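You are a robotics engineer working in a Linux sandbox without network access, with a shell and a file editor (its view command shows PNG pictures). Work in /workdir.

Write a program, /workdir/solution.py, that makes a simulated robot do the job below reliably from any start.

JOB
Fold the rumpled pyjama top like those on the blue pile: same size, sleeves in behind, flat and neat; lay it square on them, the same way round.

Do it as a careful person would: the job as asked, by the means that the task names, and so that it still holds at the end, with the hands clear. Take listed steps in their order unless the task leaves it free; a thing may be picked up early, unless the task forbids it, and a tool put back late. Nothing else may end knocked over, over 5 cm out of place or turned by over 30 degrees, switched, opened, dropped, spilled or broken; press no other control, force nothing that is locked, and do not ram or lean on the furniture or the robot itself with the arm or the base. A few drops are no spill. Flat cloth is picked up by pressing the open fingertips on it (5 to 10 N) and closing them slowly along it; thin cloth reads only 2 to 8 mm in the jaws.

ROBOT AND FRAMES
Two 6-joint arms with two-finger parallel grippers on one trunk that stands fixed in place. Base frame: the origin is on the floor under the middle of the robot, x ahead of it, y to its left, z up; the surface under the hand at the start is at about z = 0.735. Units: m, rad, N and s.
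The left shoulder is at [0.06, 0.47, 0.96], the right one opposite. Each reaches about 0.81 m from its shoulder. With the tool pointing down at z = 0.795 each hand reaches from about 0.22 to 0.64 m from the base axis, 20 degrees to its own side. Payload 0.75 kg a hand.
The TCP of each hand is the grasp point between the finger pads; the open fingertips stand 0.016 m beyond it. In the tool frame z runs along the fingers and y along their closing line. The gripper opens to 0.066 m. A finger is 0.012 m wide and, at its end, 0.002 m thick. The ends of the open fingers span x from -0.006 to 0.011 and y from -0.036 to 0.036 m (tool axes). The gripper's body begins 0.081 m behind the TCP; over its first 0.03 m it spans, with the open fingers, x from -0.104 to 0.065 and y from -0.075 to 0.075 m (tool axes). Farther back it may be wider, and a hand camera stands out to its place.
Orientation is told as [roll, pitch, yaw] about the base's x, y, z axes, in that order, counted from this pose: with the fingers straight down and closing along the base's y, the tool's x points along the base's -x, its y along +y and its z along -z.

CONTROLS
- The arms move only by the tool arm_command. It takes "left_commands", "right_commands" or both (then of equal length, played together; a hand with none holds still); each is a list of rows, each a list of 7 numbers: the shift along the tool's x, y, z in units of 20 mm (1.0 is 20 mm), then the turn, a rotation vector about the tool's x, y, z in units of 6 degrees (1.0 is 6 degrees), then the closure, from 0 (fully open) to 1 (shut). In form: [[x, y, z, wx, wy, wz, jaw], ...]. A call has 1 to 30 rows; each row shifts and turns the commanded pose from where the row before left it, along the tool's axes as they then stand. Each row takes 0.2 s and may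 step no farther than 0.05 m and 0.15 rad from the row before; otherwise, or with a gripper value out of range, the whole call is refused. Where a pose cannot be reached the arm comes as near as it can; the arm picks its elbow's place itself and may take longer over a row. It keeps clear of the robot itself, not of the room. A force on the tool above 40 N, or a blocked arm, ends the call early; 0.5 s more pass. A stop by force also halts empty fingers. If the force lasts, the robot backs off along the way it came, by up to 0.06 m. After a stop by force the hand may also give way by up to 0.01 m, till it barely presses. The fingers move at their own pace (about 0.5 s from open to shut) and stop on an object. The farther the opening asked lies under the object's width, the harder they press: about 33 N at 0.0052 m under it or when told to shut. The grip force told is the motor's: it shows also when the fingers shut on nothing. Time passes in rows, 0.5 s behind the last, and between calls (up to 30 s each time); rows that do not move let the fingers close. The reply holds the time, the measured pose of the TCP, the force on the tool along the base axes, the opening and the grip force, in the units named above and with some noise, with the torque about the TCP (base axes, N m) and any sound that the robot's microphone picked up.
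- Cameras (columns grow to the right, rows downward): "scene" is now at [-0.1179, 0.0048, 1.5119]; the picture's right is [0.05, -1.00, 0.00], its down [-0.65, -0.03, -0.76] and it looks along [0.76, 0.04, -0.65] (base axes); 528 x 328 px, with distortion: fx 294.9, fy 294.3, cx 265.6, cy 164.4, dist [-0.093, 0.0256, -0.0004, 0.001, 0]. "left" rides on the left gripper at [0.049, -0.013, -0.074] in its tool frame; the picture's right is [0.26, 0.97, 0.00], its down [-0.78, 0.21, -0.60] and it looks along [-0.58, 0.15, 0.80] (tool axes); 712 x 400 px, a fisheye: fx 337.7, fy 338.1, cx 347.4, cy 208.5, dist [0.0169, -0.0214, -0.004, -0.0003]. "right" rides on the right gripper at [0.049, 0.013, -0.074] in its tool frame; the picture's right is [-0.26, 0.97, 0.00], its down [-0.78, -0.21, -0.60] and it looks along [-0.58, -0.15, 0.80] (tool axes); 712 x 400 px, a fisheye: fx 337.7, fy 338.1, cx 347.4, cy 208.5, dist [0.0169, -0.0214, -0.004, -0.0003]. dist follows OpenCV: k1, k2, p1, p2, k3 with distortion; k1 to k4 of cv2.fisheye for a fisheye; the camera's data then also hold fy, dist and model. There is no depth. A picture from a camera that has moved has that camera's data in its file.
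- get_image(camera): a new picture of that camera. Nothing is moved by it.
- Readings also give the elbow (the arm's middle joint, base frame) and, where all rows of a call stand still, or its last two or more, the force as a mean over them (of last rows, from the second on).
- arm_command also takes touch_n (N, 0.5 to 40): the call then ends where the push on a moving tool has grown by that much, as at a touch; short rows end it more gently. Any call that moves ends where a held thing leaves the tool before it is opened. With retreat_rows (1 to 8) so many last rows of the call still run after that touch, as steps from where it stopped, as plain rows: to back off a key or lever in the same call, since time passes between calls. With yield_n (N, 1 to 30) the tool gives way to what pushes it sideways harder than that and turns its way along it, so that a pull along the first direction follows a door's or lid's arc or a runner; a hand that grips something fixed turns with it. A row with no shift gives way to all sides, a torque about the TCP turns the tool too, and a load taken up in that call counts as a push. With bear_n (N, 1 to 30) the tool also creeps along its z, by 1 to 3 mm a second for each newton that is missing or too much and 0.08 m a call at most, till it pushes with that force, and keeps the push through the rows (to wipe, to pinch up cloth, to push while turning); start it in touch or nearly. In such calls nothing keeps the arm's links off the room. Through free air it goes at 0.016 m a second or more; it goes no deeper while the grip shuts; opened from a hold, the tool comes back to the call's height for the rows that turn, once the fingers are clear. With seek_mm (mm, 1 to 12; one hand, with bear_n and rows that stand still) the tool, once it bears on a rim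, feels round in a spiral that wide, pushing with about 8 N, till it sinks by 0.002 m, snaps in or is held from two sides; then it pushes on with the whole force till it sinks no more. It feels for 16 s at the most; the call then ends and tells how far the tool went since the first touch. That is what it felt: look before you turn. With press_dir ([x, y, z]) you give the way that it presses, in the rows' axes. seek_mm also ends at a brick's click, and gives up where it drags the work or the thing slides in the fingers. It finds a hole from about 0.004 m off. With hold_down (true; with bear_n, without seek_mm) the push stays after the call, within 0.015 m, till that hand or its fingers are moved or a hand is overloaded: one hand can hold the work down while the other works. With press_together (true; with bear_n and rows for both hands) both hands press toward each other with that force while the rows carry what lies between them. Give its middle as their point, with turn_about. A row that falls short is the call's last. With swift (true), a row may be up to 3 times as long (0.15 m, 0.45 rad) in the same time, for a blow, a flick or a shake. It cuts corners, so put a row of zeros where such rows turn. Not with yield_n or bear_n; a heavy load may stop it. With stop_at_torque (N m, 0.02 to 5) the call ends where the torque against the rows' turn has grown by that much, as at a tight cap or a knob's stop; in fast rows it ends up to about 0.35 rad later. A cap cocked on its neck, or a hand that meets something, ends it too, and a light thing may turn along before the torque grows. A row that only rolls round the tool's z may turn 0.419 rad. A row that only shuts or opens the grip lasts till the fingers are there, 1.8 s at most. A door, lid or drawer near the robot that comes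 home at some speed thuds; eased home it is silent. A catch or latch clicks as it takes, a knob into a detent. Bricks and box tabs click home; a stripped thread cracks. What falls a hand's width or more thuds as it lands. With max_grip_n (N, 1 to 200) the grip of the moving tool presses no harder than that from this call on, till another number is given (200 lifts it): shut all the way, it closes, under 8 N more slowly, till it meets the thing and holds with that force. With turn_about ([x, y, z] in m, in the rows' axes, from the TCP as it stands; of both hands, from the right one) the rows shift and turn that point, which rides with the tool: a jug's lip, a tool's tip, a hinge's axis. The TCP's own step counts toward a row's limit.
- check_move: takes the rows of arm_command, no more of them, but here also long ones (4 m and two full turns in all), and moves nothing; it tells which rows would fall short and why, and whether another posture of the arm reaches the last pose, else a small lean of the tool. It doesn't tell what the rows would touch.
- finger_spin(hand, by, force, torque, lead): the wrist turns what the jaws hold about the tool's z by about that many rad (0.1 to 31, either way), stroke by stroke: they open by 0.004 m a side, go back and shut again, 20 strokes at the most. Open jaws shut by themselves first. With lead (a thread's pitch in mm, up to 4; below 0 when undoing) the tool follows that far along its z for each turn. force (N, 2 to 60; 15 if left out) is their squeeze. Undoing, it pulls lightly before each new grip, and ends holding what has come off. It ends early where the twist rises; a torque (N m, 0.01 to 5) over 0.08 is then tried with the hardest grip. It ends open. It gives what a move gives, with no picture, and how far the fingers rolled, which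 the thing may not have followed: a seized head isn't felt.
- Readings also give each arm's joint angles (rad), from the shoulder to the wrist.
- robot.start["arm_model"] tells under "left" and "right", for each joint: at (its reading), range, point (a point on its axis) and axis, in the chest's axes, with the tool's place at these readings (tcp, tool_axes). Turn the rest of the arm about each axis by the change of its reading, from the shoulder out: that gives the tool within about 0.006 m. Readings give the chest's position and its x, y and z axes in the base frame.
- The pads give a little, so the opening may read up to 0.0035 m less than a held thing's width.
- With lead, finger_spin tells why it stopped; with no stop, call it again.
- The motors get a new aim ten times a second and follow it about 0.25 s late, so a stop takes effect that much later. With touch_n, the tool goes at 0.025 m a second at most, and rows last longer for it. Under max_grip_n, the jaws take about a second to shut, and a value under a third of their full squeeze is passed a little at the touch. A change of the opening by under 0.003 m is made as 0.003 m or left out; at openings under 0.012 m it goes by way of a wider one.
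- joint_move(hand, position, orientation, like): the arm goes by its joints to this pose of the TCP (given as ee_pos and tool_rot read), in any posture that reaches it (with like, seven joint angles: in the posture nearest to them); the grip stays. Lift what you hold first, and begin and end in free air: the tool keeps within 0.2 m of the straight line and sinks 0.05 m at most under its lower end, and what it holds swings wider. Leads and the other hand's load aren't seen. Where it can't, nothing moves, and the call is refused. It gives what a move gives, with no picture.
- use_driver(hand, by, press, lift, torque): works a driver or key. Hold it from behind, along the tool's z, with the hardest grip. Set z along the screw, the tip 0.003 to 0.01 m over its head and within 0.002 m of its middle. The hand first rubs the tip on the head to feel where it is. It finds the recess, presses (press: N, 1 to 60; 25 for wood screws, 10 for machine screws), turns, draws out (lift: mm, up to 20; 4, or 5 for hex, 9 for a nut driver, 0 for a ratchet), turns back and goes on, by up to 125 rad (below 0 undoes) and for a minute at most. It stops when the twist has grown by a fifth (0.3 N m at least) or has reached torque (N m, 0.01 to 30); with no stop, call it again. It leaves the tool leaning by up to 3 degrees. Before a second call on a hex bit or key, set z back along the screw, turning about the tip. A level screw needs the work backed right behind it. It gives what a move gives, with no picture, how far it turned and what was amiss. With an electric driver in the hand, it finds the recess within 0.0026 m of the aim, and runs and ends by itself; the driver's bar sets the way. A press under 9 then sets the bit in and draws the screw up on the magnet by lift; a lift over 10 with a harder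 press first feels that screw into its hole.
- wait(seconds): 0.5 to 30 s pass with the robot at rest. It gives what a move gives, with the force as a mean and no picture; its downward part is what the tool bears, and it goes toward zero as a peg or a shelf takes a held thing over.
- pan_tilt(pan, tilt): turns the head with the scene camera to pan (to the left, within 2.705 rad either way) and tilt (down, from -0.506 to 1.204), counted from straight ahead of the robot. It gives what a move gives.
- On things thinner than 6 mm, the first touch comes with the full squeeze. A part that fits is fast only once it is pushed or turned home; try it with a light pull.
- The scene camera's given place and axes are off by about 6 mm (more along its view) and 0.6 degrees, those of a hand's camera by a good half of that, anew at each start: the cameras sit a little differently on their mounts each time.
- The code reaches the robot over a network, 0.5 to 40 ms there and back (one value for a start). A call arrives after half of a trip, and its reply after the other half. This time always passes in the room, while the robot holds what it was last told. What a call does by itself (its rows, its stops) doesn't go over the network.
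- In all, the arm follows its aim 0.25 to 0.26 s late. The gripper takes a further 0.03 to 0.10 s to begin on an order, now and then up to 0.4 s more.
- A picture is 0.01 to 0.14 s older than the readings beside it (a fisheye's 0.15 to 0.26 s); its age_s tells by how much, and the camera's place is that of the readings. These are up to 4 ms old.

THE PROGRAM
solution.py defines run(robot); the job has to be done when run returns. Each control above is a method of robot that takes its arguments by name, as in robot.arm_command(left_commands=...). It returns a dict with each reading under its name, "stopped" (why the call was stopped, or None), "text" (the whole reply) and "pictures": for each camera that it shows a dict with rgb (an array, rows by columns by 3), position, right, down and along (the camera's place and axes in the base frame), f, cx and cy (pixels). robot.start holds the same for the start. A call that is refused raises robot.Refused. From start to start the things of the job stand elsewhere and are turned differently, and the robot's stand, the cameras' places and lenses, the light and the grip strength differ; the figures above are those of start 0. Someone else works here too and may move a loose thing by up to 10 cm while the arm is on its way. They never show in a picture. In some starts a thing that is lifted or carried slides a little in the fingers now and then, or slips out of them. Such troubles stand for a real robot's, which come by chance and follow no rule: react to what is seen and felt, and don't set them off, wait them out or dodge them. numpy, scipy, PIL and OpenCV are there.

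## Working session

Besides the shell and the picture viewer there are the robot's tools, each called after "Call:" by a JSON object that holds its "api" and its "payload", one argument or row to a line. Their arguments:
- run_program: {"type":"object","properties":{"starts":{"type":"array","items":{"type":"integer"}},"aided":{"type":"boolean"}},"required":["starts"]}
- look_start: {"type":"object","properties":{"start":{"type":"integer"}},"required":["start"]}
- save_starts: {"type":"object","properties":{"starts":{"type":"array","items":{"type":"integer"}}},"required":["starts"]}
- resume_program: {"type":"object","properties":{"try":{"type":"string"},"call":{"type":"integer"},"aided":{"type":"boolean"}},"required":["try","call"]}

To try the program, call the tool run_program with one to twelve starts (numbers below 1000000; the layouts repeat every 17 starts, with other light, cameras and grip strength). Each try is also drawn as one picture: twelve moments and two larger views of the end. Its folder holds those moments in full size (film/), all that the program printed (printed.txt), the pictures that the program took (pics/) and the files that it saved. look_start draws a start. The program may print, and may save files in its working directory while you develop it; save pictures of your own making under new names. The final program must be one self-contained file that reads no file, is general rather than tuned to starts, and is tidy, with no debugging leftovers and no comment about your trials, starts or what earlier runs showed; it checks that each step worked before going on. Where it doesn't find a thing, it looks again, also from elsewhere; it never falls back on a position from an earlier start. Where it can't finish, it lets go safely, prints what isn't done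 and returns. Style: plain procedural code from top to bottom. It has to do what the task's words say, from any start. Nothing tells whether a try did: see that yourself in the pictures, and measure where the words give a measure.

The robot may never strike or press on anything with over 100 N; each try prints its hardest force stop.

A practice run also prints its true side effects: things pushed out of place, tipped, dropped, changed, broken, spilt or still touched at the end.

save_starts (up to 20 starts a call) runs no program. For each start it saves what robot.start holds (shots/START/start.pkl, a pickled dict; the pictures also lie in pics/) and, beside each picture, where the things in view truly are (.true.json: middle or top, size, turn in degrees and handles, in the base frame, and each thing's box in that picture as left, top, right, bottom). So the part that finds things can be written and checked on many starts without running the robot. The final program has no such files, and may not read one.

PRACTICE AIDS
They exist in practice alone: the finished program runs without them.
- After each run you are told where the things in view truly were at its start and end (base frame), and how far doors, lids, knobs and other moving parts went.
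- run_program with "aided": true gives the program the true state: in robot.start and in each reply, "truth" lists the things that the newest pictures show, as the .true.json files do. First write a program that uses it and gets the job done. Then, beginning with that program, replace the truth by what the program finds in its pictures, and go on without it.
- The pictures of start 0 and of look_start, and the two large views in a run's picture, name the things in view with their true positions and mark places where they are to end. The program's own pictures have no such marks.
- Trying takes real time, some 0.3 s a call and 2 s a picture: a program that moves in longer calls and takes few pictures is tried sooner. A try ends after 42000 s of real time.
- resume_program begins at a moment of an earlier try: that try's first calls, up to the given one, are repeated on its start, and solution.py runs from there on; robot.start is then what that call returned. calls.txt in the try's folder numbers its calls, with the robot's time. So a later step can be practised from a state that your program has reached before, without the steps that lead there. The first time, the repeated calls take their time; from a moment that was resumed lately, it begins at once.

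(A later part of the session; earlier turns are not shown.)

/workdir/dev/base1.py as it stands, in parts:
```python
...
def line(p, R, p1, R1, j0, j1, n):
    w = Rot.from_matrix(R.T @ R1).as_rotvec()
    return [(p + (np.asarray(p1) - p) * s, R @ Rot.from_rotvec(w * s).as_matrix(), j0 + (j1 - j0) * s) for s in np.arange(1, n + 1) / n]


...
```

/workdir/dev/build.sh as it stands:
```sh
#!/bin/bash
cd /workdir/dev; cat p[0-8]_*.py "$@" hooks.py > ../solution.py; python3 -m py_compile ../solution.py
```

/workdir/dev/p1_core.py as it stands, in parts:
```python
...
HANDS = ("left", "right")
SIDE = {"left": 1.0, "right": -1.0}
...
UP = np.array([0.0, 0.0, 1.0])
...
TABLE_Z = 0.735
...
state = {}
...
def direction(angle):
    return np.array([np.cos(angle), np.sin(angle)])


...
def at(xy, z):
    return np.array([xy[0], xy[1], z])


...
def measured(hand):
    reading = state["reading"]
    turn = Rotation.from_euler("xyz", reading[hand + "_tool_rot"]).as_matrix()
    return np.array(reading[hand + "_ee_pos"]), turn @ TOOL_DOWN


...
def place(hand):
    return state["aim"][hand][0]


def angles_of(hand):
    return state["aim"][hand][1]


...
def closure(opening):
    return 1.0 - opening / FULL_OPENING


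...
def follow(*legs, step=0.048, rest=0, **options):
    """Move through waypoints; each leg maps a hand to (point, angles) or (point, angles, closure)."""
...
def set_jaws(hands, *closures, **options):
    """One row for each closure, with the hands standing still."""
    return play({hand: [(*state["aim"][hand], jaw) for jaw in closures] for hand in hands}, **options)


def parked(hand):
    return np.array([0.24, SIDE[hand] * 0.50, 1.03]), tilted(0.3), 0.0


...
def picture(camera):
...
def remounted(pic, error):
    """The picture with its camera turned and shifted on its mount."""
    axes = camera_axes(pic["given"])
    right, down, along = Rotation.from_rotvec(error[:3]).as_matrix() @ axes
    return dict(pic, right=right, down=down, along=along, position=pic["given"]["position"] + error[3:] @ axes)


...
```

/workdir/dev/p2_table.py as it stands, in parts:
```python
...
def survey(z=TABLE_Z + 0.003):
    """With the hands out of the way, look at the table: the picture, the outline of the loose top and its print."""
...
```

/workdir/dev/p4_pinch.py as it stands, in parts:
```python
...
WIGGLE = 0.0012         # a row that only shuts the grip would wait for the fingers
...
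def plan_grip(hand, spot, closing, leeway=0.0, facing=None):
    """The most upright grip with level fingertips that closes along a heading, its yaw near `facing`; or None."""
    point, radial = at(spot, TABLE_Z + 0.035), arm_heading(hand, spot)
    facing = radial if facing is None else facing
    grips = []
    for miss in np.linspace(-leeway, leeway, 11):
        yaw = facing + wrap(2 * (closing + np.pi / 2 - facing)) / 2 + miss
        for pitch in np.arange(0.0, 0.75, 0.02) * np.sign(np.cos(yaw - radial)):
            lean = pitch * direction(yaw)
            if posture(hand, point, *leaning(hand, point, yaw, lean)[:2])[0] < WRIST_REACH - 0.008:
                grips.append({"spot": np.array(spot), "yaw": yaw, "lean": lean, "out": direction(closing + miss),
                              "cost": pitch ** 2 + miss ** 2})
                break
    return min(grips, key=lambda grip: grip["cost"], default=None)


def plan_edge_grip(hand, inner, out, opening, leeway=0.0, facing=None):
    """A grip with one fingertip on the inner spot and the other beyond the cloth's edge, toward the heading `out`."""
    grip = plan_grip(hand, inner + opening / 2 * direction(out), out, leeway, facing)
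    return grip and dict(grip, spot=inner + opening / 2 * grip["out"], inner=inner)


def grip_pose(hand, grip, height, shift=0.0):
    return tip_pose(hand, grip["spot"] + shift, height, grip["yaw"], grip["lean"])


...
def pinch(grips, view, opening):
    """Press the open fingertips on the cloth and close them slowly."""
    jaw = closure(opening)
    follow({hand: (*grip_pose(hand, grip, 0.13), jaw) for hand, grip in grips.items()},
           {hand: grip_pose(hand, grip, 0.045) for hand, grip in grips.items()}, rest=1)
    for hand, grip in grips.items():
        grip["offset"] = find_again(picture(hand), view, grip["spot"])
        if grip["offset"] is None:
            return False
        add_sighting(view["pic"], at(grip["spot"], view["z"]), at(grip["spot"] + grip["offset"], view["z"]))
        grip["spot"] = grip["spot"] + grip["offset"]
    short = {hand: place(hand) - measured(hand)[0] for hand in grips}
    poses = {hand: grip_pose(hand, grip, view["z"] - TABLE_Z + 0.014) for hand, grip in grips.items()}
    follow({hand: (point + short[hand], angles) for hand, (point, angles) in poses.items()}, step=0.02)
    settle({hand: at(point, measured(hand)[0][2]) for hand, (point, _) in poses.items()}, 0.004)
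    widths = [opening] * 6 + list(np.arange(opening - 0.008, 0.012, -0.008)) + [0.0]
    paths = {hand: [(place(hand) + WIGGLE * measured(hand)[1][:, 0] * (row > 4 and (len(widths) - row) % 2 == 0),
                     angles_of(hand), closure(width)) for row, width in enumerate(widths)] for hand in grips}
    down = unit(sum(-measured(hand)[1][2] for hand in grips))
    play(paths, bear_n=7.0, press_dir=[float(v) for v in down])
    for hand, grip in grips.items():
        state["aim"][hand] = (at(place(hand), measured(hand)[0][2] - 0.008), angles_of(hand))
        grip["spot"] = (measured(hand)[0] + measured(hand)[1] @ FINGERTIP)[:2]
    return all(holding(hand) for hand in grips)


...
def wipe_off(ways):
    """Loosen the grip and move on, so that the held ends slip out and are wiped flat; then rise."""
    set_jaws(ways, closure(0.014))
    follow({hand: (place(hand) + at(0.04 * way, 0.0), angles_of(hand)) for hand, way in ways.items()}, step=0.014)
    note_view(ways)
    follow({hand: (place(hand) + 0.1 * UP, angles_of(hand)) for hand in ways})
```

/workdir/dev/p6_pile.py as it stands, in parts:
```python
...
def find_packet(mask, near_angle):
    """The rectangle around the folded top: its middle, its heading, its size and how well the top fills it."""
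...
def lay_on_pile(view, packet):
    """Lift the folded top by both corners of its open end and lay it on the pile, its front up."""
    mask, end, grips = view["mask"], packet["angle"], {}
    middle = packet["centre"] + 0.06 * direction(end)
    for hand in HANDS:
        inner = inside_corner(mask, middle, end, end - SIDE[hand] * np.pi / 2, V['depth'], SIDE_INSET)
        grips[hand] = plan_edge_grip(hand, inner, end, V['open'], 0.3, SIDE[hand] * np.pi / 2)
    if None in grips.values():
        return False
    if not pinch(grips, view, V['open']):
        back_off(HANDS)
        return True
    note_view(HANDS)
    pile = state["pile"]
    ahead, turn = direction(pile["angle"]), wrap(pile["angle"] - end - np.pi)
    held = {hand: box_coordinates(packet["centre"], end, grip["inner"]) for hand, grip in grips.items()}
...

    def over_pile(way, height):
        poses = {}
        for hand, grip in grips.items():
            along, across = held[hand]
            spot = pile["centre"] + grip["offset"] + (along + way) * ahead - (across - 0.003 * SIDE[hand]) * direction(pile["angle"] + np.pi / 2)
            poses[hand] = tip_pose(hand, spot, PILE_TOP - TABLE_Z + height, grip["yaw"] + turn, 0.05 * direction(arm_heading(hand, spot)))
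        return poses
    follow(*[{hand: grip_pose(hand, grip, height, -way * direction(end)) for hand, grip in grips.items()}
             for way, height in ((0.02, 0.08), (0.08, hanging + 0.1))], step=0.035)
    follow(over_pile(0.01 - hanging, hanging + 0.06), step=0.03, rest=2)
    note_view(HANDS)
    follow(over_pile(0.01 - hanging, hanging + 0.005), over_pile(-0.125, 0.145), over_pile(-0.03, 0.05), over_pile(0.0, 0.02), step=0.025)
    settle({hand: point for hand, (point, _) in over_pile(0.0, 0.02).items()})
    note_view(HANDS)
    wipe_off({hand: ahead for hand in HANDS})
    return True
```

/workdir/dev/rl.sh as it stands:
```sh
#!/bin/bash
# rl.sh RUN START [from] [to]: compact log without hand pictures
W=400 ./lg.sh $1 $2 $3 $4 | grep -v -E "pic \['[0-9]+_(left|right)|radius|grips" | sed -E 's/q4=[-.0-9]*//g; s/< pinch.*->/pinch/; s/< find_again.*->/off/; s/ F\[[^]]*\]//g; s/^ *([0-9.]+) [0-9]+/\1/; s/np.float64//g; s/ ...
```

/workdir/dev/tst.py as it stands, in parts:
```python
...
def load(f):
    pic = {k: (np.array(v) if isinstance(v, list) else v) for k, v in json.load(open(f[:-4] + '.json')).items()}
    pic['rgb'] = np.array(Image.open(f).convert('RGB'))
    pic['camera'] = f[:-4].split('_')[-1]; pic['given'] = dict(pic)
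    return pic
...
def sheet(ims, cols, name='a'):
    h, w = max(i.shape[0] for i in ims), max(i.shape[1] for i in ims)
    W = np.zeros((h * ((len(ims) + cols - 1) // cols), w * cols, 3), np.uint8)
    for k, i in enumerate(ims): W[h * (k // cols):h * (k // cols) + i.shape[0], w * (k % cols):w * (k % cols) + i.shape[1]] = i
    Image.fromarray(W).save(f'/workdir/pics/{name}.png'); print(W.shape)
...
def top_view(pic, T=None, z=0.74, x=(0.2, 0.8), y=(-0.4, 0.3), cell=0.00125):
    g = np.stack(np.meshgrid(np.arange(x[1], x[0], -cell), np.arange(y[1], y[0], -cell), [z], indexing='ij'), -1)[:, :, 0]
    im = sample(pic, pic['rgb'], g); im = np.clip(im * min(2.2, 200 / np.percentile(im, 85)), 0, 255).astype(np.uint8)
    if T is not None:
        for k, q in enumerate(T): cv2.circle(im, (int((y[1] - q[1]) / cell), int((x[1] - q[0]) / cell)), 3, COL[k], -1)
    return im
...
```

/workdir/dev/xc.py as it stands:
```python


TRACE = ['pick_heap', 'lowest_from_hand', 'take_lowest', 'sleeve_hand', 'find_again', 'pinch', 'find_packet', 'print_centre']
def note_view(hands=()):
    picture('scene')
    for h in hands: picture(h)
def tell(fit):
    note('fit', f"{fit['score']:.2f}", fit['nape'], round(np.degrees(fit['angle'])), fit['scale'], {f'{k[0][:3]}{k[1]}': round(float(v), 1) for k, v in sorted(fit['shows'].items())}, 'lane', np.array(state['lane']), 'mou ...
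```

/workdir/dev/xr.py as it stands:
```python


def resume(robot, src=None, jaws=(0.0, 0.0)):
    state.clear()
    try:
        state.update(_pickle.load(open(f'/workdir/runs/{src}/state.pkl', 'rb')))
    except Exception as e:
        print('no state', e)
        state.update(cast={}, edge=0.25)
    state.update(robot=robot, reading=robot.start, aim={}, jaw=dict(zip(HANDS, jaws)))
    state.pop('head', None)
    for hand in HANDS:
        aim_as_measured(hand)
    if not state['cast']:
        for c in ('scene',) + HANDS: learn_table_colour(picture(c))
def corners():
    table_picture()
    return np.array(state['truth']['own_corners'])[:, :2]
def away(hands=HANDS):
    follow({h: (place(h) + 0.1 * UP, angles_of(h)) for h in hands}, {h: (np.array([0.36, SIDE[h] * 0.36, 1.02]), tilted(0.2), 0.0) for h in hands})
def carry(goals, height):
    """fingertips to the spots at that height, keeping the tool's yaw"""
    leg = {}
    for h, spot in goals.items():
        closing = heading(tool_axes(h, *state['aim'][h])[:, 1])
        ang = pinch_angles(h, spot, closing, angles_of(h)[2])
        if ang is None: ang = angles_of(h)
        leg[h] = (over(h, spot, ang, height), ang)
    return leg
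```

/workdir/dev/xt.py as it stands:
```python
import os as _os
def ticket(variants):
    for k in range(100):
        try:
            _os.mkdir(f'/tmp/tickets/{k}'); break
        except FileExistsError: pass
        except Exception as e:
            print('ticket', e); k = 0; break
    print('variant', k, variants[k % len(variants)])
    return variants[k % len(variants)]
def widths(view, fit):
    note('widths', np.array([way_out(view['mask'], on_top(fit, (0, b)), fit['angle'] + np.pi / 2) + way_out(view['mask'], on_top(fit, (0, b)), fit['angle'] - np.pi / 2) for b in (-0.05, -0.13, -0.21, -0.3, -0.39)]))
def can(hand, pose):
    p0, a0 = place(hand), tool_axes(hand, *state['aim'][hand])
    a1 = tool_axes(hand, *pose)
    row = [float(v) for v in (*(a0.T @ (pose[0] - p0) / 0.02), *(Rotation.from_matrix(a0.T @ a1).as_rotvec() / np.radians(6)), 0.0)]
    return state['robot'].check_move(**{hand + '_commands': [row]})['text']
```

View /workdir/pics/a.png

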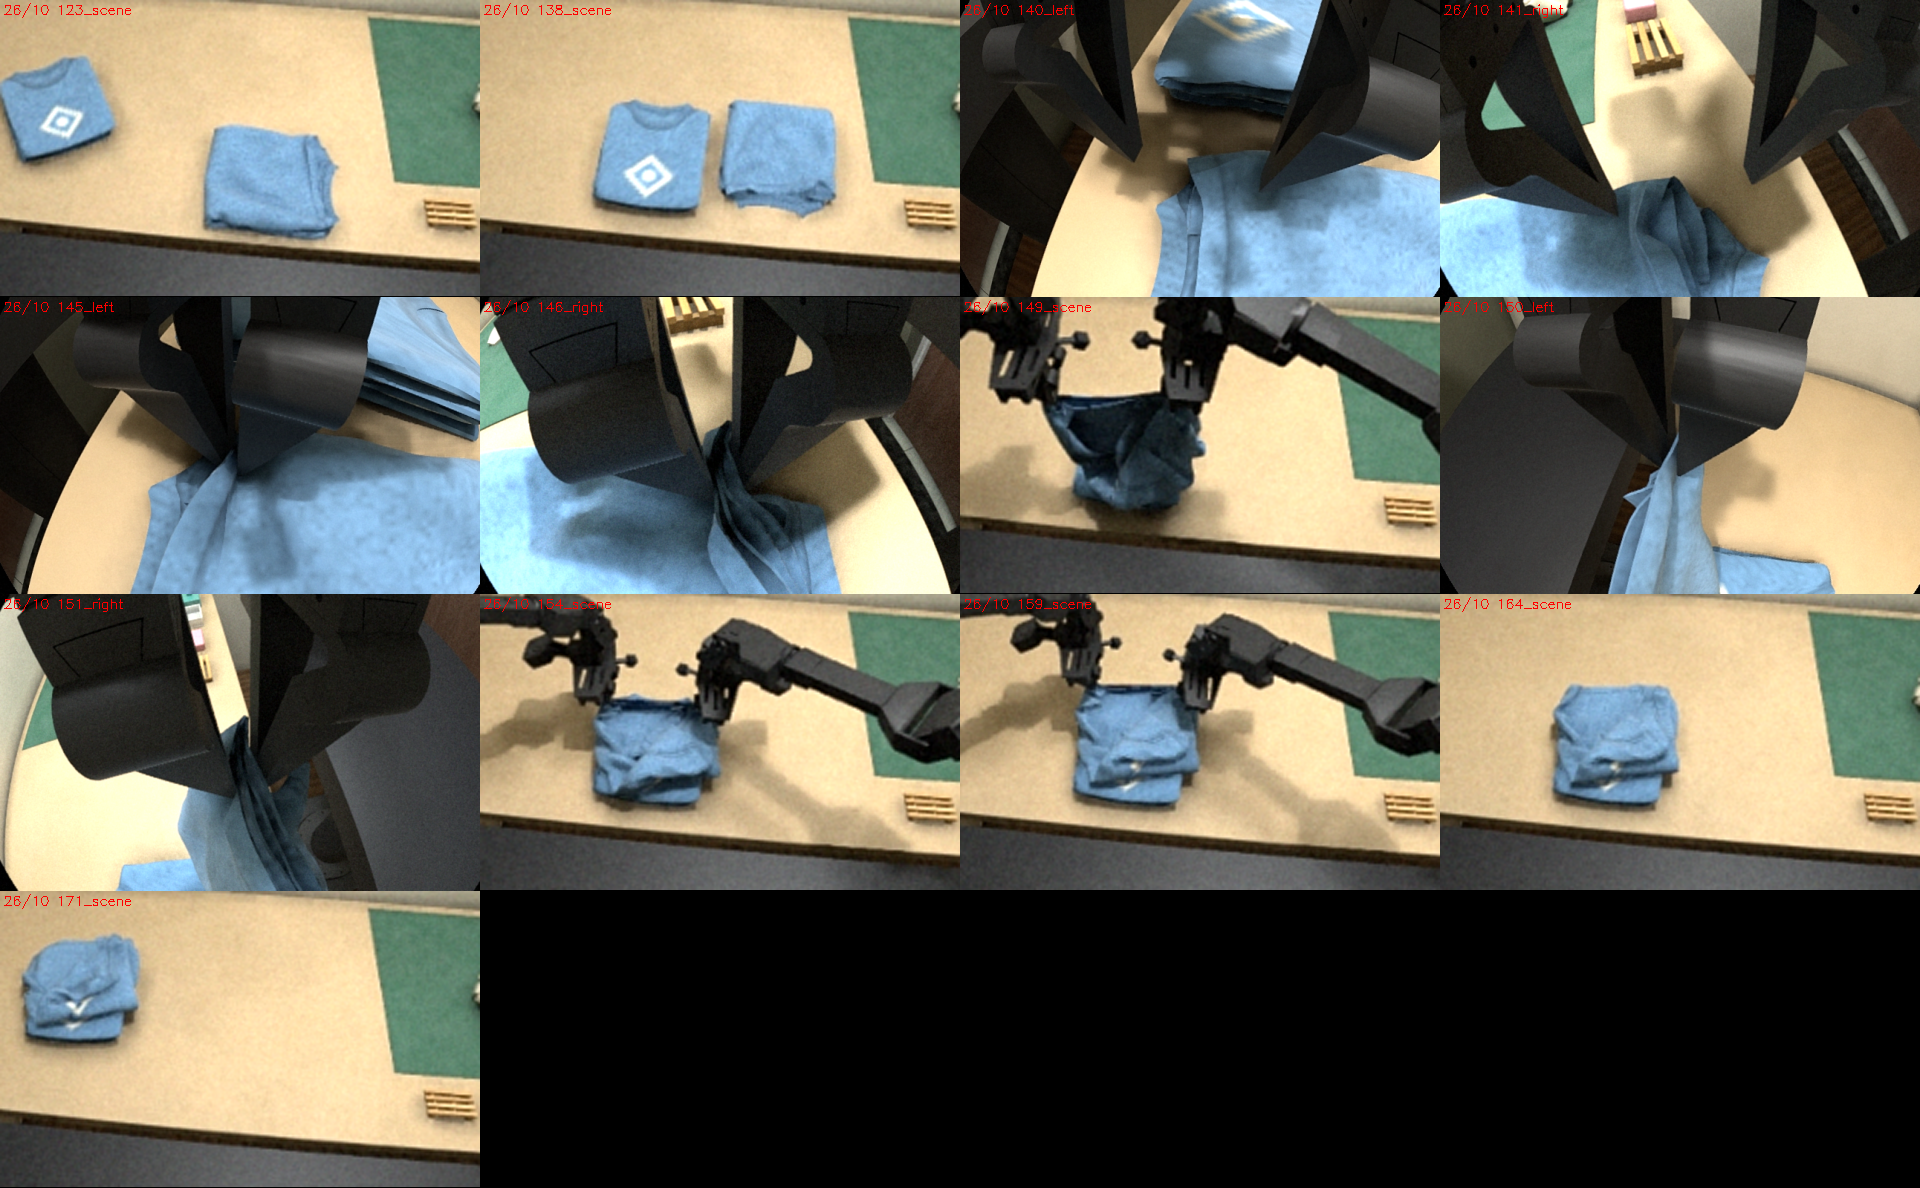

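```bash
cd /workdir/dev; sed -n '95,116p' ../runs/026_start10/calls.txt | cut -c1-150; cat lg.sh; cat tst.py | head -70
```

```text
95 151.1 s get_image
96 152.2 s arm_command
97 155.8 s arm_command
98 155.8 s get_image
99 160.2 s arm_command
100 165.7 s arm_command
101 165.7 s get_image
102 165.7 s get_image
103 166.9 s arm_command
104 169.4 s arm_command
105 171.7 s arm_command
106 176.3 s arm_command
107 176.3 s get_image
108 176.3 s get_image
109 177.4 s arm_command
110 180.2 s arm_command
111 180.2 s get_image
112 184.6 s arm_command
113 184.6 s get_image
114 184.7 s get_image
115 185.7 s arm_command
116 189.2 s arm_command
#!/bin/bash
# lg.sh RUN START [from] [to] : compact log
sed -n "${3:-1},${4:-999}p" /workdir/runs/$(printf %03d $1)_start$2/log.txt | sed 's/\[ */[/g; s/ *\]/]/g; s/  */ /g; s/\.\]/]/g' | cut -c1-${W:-200}
import sys, json, glob, pickle, numpy as np, cv2
from PIL import Image
np.set_printoptions(precision=3, suppress=True, linewidth=200)
for _f in sorted(glob.glob('/workdir/dev/p[0-9]_*.py')): exec(compile(open(_f).read(), _f, 'exec'))
def load(f):
    pic = {k: (np.array(v) if isinstance(v, list) else v) for k, v in json.load(open(f[:-4] + '.json')).items()}
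    pic['rgb'] = np.array(Image.open(f).convert('RGB'))
    pic['camera'] = f[:-4].split('_')[-1]; pic['given'] = dict(pic)
    return pic
def setup(start):
    st = pickle.load(open(f'/workdir/shots/{start}/start.pkl', 'rb'))
    state.update(cast={}, mount=np.zeros(6), sightings=[])
    P = {}
    for c, p in st['pictures'].items():
        P[c] = dict(p, camera=c); learn_table_colour(P[c])
    return P
def sheet(ims, cols, name='a'):
    h, w = max(i.shape[0] for i in ims), max(i.shape[1] for i in ims)
    W = np.zeros((h * ((len(ims) + cols - 1) // cols), w * cols, 3), np.uint8)
    for k, i in enumerate(ims): W[h * (k // cols):h * (k // cols) + i.shape[0], w * (k % cols):w * (k % cols) + i.shape[1]] = i
    Image.fromarray(W).save(f'/workdir/pics/{name}.png'); print(W.shape)
def outline(img, m, col=(255, 0, 0)):
    img = np.ascontiguousarray(img).astype(np.uint8)
    cv2.drawContours(img, cv2.findContours(m.astype(np.uint8), cv2.RETR_LIST, cv2.CHAIN_APPROX_NONE)[0], -1, col, 1)
    return img
import re, os
def pics_of(run):
    """[(name, truth 5x3 or None)] from a run's log"""
    out = []
    for l in open(run + '/log.txt'):
        m = re.search(r"pic \['(\w+)'\](.*)", l)
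        if m:
            nums = [float(x) for x in re.findall(r'-?\d+\.?\d*', m.group(2))]
            out.append((m.group(1), np.array(nums[:15]).reshape(5, 3) if len(nums) >= 15 else None))
    return out
def setup_run(run):
    state.update(cast={}, mount=np.zeros(6), sightings=[])
    for c in ('scene', 'left', 'right'): learn_table_colour(load(f'{run}/pics/000_{c}.png'))
COL = [(255,0,0),(255,128,0),(0,255,0),(255,255,0),(255,0,255)]
def marked(pic, T, gain=1.0):
    im = np.clip(pic['rgb'] * gain, 0, 255).astype(np.uint8).copy()
    if T is not None:
        for k, q in enumerate(project(pic, T)): cv2.circle(im, tuple(int(v) for v in q), 2 if pic['camera'] == 'scene' else 5, COL[k], -1)
    return im
def top_view(pic, T=None, z=0.74, x=(0.2, 0.8), y=(-0.4, 0.3), cell=0.00125):
    g = np.stack(np.meshgrid(np.arange(x[1], x[0], -cell), np.arange(y[1], y[0], -cell), [z], indexing='ij'), -1)[:, :, 0]
    im = sample(pic, pic['rgb'], g); im = np.clip(im * min(2.2, 200 / np.percentile(im, 85)), 0, 255).astype(np.uint8)
    if T is not None:
        for k, q in enumerate(T): cv2.circle(im, (int((y[1] - q[1]) / cell), int((x[1] - q[0]) / cell)), 3, COL[k], -1)
    return im
def map_image(pic, z=0.738, points=None):
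    im = sample(pic, pic['rgb'], map_points(z) if points is None else points)
    return np.clip(im * min(2.5, 200 / np.percentile(im, 88)), 0, 255).astype(np.uint8)
def cellxy(p): return np.round((np.asarray(p)[..., ::-1] - MAP_XY[0, 0, ::-1]) / CELL).astype(np.int32)
def draw_fit(im, fit, folded=(), col=(255, 0, 0)):
    cv2.polylines(im, [cellxy(on_top(fit, [(s * a, b) for s in (1, -1) for (a, b), _ in half_shape(s, folded)[::s]]))], True, col, 1)
def upright(im, text=''):
    im = np.ascontiguousarray(im[::-1, ::-1][50:, 130:520])
    for k, t in enumerate(text.split('\n')): cv2.putText(im, t, (3, 13 + 14 * k), 0, 0.42, (0, 0, 0))
    return im
def shows(fit): return f"{fit['score']:.2f} s{fit['scale'].round(2)}\n" + '\n'.join(' '.join(f"{n[:3]}{fit['shows'].get((n, s), 0):.1f}" for n in ('neck', 'shoulder', 'sleeve', 'side', 'hem')) for s in (1, -1))

def view_of(run, name, z=0.738):
    state.update(pickle.load(open(run + '/state.pkl', 'rb')))
    pic = remounted(load(f'{run}/pics/{name}.png'), state['mount'])
    mask, blue = cloth_map(pic, z); hidden = pile_shadow(pic, state['pile'], z, 0.012)
    mask = largest(ndimage.binary_opening(mask & ~hidden, np.ones((3, 3))))
    return dict(pic=pic, mask=mask, print=print_map(mask, blue), hidden=hidden, z=z)
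```

```bash
cd /workdir/dev; python3 - <<'E'
import re
s=open('p4_pinch.py').read()
s=s.replace('''def plan_edge_grip(hand, inner, out, opening, leeway=0.0, facing=None):
    """A grip with one fingertip on the inner spot and the other beyond the cloth's edge, toward the heading `out`."""
    grip = plan_grip(hand, inner + opening / 2 * direction(out), out, leeway, facing)
    return grip and dict(grip, spot=inner + opening / 2 * grip["out"], inner=inner)
''','''def plan_edge_grip(hand, inner, out, opening, leeway=0.0, facing=None, dip=0.0):
    """A grip with one fingertip on the inner spot and the other, lower by the angle `dip`, beyond the cloth's edge."""
    grip = plan_grip(hand, inner + opening / 2 * direction(out), out, leeway, facing)
    return grip and dict(grip, spot=inner + opening / 2 * grip["out"], inner=inner, dip=dip, lean=grip["lean"] - dip * grip["out"])
''')
s=s.replace('''"out": direction(closing + miss),
''','''"out": direction(closing + miss), "dip": 0.0,
''')
s=s.replace('''    paths = {hand: [(place(hand) + WIGGLE * measured(hand)[1][:, 0] * (row > 4 and (len(widths) - row) % 2 == 0),
                     angles_of(hand), closure(width)) for row, width in enumerate(widths)] for hand in grips}
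''','''    paths = {hand: [(place(hand) + WIGGLE * measured(hand)[1][:, 0] * (row > 4 and (len(widths) - row) % 2 == 0)
                     - (opening - width) / 2 * grip["dip"] * UP, angles_of(hand), closure(width))
                    for row, width in enumerate(widths)] for hand, grip in grips.items()}
''')
s=s.replace('''    set_jaws(ways, closure(0.014))
    follow({hand: (place(hand) + at(0.04 * way, 0.0), angles_of(hand)) for hand, way in ways.items()}, step=0.014)
''','''    follow({hand: (place(hand) + at(0.002 * way, 0.0), angles_of(hand), closure(0.016)) for hand, way in ways.items()},
           {hand: (place(hand) + at(0.004 * way, 0.0), angles_of(hand)) for hand, way in ways.items()},
           {hand: (place(hand) + at(0.04 * way, 0.0), angles_of(hand)) for hand, way in ways.items()}, step=0.014)
''')
open('p4_pinch.py','w').write(s)
s=open('p6_pile.py').read()
s=s.replace("0.3, SIDE[hand] * np.pi / 2)\n","0.3, SIDE[hand] * np.pi / 2, V['dip'])\n")
s=s.replace('''    follow(*[{hand: grip_pose(hand, grip, height, -way * direction(end)) for hand, grip in grips.items()}
             for way, height in ((0.02, 0.08), (0.08, hanging + 0.1))], step=0.035)
''','''    follow(*[{hand: grip_pose(hand, grip, height, -way * direction(end)) for hand, grip in grips.items()}
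             for way, height in ((0.02, 0.08), (0.08, hanging + 0.1))], step=0.035)
''')
open('p6_pile.py','w').write(s)
E
cat > x10.py <<'E'
V = dict(hem=0.038, sleeve=0.032, depth=0.04, open=0.056, dip=0.26)
def run(robot):
    resume(robot, '026_start10')
    state['pile'] = dict(centre=np.array([0.384, 0.108]), angle=0.0)
    view = survey(TABLE_Z + 0.008)
    packet = find_packet(view['mask'], np.pi)
    lay_on_pile(view, packet)
    follow({h: parked(h) for h in HANDS}); picture('scene')
E
./build.sh xr.py xc.py xt.py x10.py
```

```text
(no output)
```

Call:
{"api": "resume_program", "payload": {
  "try": "026_start10",
  "call": 110,
  "aided": true
}}

```text
start 10: the program ran to its end; ended at 205 s after 27 calls; force stops 0; side effects: pj pile was pushed out of place; picture: runs/027_start10/film.png
truly, at the start (base frame, m): rumpled pyjama top middle [0.475, -0.005, 0.757], its own corners (two of the hem, then the upper outer ends) [[0.427, -0.033, 0.738], [0.478, 0.001, 0.737], [0.514, -0.063, 0.736], [0.42, 0.105, 0.736]], the middle of its top edge [0.517, 0.035, 0.737], 22% lying open; folded pyjama top middle [0.478, 0.344, 0.766], turned -59.0 degrees; folded pyjama top middle [0.484, 0.349, 0.745], turned -61.0 degrees; slatted drainer middle [0.32, -0.355, 0.744], turned 0.0 degrees; pink soap middle [0.32, -0.47, 0.747], turned 0.0 degrees
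truly, at the end (base frame, m): rumpled pyjama top middle [0.388, 0.101, 0.79], its own corners (two of the hem, then the upper outer ends) [[0.497, 0.155, 0.784], [0.497, 0.068, 0.787], [0.374, 0.121, 0.781], [0.371, 0.072, 0.788]], the middle of its top edge [0.478, 0.112, 0.782], 30% lying open; pink soap middle [0.32, -0.47, 0.747], turned 0.0 degrees; soap dish middle [0.32, -0.595, 0.75], turned 0.0 degrees; slatted drainer middle [0.32, -0.355, 0.744], turned 0.0 degrees; soap lid middle [0.32, -0.72, 0.759], turned 0.0 degrees
```

```bash
cd /workdir/dev; ./rl.sh 27 10; ls ../runs/027_start10/pics/*.png | xargs -n1 basename | tr '\n' ' '; cat > seq.py <<'E'
# seq.py RUN START [skip] : sheet of all pictures of a run
import sys, glob, os, subprocess
r, s = sys.argv[1:3]; skip = int(sys.argv[3]) if len(sys.argv) > 3 else 0; stop = int(sys.argv[4]) if len(sys.argv) > 4 else None
ns = sorted({int(os.path.basename(f).split('_')[0]) for f in glob.glob(f'/workdir/runs/{int(r):03d}_start{s}/pics/*.png')})[skip:stop]
subprocess.run(['python3', '/workdir/dev/two.py', f'{r}:{s}:' + ','.join(map(str, ns))])
E
Z=480 C="(0.40,0.0)" H=100 python3 seq.py 27 10
```

```text
181.9 #3 pic [144_scene] [[0.328, -0.059, 0.747], [0.331, -0.144, 0.746], [0.425, -0.085, 0.753], [0.395, -0.163, 0.74]] [0.316, -0.1, 0.737] 0.28 pile
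181.9 pile {score: np.float32(1.0724368), centre: array([0.384, 0.108]), angle: (0.0)}
181.9 < find_packet (<(380, 581)>, 3.142) -> {centre:[0.425 -0.111], angle:3.072, size:[0.222 0.192], fill:0.979}
186.4 #4 17 l[0.345 -0.026 0.8] e[11 1 5] w56.0  r[0.331 -0.182 0.801] e[3 -2 5] w56.0 
186.4 off [-0.001 0.011]
186.4 off [0.004 -0.012]
187.5 #7 2 l[0.333 -0.015 0.769] e[10 3 2] w56.0  r[0.332 -0.192 0.771] e[3 -3 4] w56.0 
190.4 #8 12 l[0.337 -0.018 0.756] e[14 0 -4] w7.0  r[0.338 -0.193 0.754] e[9 -3 -6] w7.9 
190.4 pinch True
190.4 #9 pic [150_scene] [[0.322, -0.053, 0.757], [0.321, -0.143, 0.749], [0.413, -0.084, 0.754], [0.381, -0.163, 0.74]] [0.314, -0.1, 0.746] 0.26 pile (0.393, 0.106, 0.766, 0.0) (0.404, 0.1
192.8 #12 9 l[0.421 -0.021 0.991] e[6 -1 -32] w4.1  r[0.42 -0.198 1.006] e[2 -0 -19] w7.1 
195.6 #13 11 l[0.29 0.195 1.017] e[7 -4 -10] w4.1  r[0.288 0.01 1.021] e[4 -6 -5] w7.1 
195.6 #14 pic [155_scene] [[0.291, 0.153, 1.021], [0.281, 0.058, 1.026], [0.309, 0.122, 0.921], [0.289, 0.045, 0.942]] [0.28, 0.106, 1.013] 0.08 pile (0.393, 0.106, 0.766, 0.0) (0.404, 0.11,
199.0 #17 14 l[0.45 0.201 0.816] e[2 1 3] w4.1  r[0.45 0.012 0.813] e[3 -3 1] w7.2 
199.0 #18 pic [159_scene] [[0.452, 0.16, 0.82], [0.449, 0.061, 0.823], [0.375, 0.121, 0.781], [0.371, 0.072, 0.788]] [0.445, 0.111, 0.814] 0.24 pile (0.393, 0.106, 0.766, 0.0) (0.404, 0.11, 
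200.7 #21 5 l[0.495 0.203 0.815] e[8 3 2] w16.1  r[0.489 0.007 0.807] e[2 -8 -5] w16.2 
200.7 #22 pic [163_scene] [[0.497, 0.155, 0.784], [0.495, 0.064, 0.79], [0.374, 0.121, 0.781], [0.371, 0.072, 0.788]] [0.478, 0.112, 0.782] 0.3 pile (0.393, 0.106, 0.766, 0.0) (0.404, 0.11, 
201.8 #25 3 l[0.493 0.204 0.892] e[6 4 -21] w16.1  r[0.49 0.007 0.879] e[3 -8 -33] w16.2 
205.2 #27 pic [168_scene] [[0.497, 0.155, 0.784], [0.497, 0.068, 0.787], [0.374, 0.121, 0.781], [0.371, 0.072, 0.788]] [0.478, 0.112, 0.782] 0.3 pile
144_scene.png 146_left.png 147_right.png 150_scene.png 151_left.png 152_right.png 155_scene.png 156_left.png 157_right.png 159_scene.png 160_left.png 161_right.png 163_scene.png 164_left.png 165_right.png 168_scene.png (1192, 1920, 3)
```

View /workdir/pics/a.png

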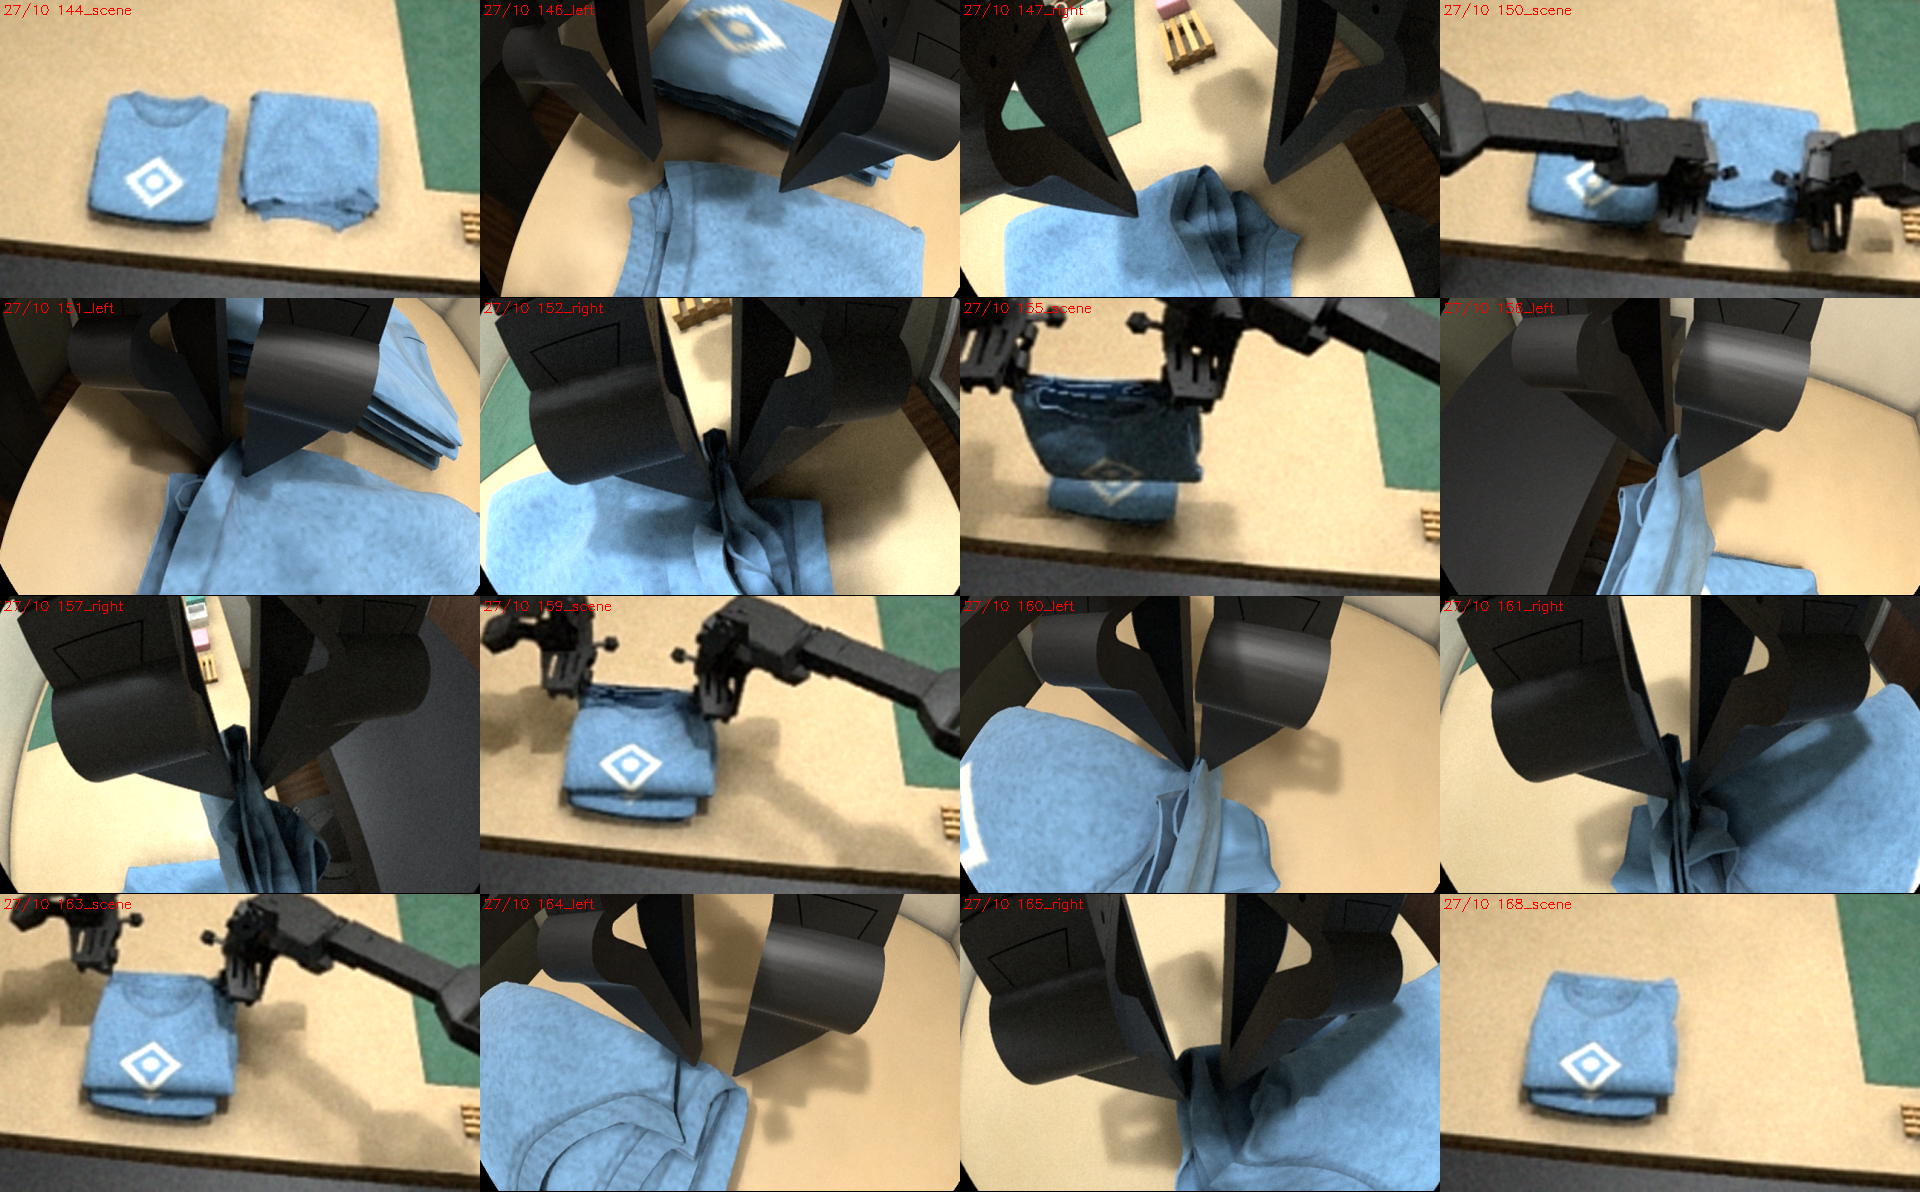

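```bash
cd /workdir/dev; ls ../runs/027_start10/ ../runs/027_start10/film; python3 - <<'E'
exec(open('tst.py').read())
run='/workdir/runs/027_start10'
state.update(pickle.load(open(run+'/state.pkl','rb')))
ims=[]
for n,z in (('144_scene',0.745),('144_scene',0.777),('168_scene',0.79)):
    pic=remounted(load(f'{run}/pics/{n}.png'),state['mount'])
    im=top_view(pic,z=z,x=(0.24,0.56),y=(-0.24,0.24),cell=0.0008)
    for x in np.arange(0.25,0.56,0.05): cv2.line(im,(0,int((0.56-x)/0.0008)),(12,int((0.56-x)/0.0008)),(255,0,0))
    c=np.array([0.393,0.106]); P=[c+np.array([a*0.229,b*0.189])/2 for a,b in ((1,1),(1,-1),(-1,-1),(-1,1))]
    cv2.polylines(im,[np.array([[(0.24-p[1])/0.0008,(0.56-p[0])/0.0008] for p in P]).astype(np.int32)],True,(255,0,0))
    ims.append(im)
import glob
for f in sorted(glob.glob(run+'/film/*'))[-2:]:
    print(f); ims.append(cv2.resize(np.array(Image.open(f).convert('RGB')),(600,400)))
sheet(ims,3)
E
```

```text
../runs/027_start10/:
calls.txt
film
film.png
log.txt
pics
printed.txt
solution.py
state.pkl

../runs/027_start10/film:
00_123s.png
01_133s.png
02_140s.png
03_160s.png
04_169s.png
05_180s.png
06_182s.png
07_190s.png
08_196s.png
09_201s.png
10_205s.png
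11_205s.png
/workdir/runs/027_start10/film/10_205s.png
/workdir/runs/027_start10/film/11_205s.png
(802, 1800, 3)
```

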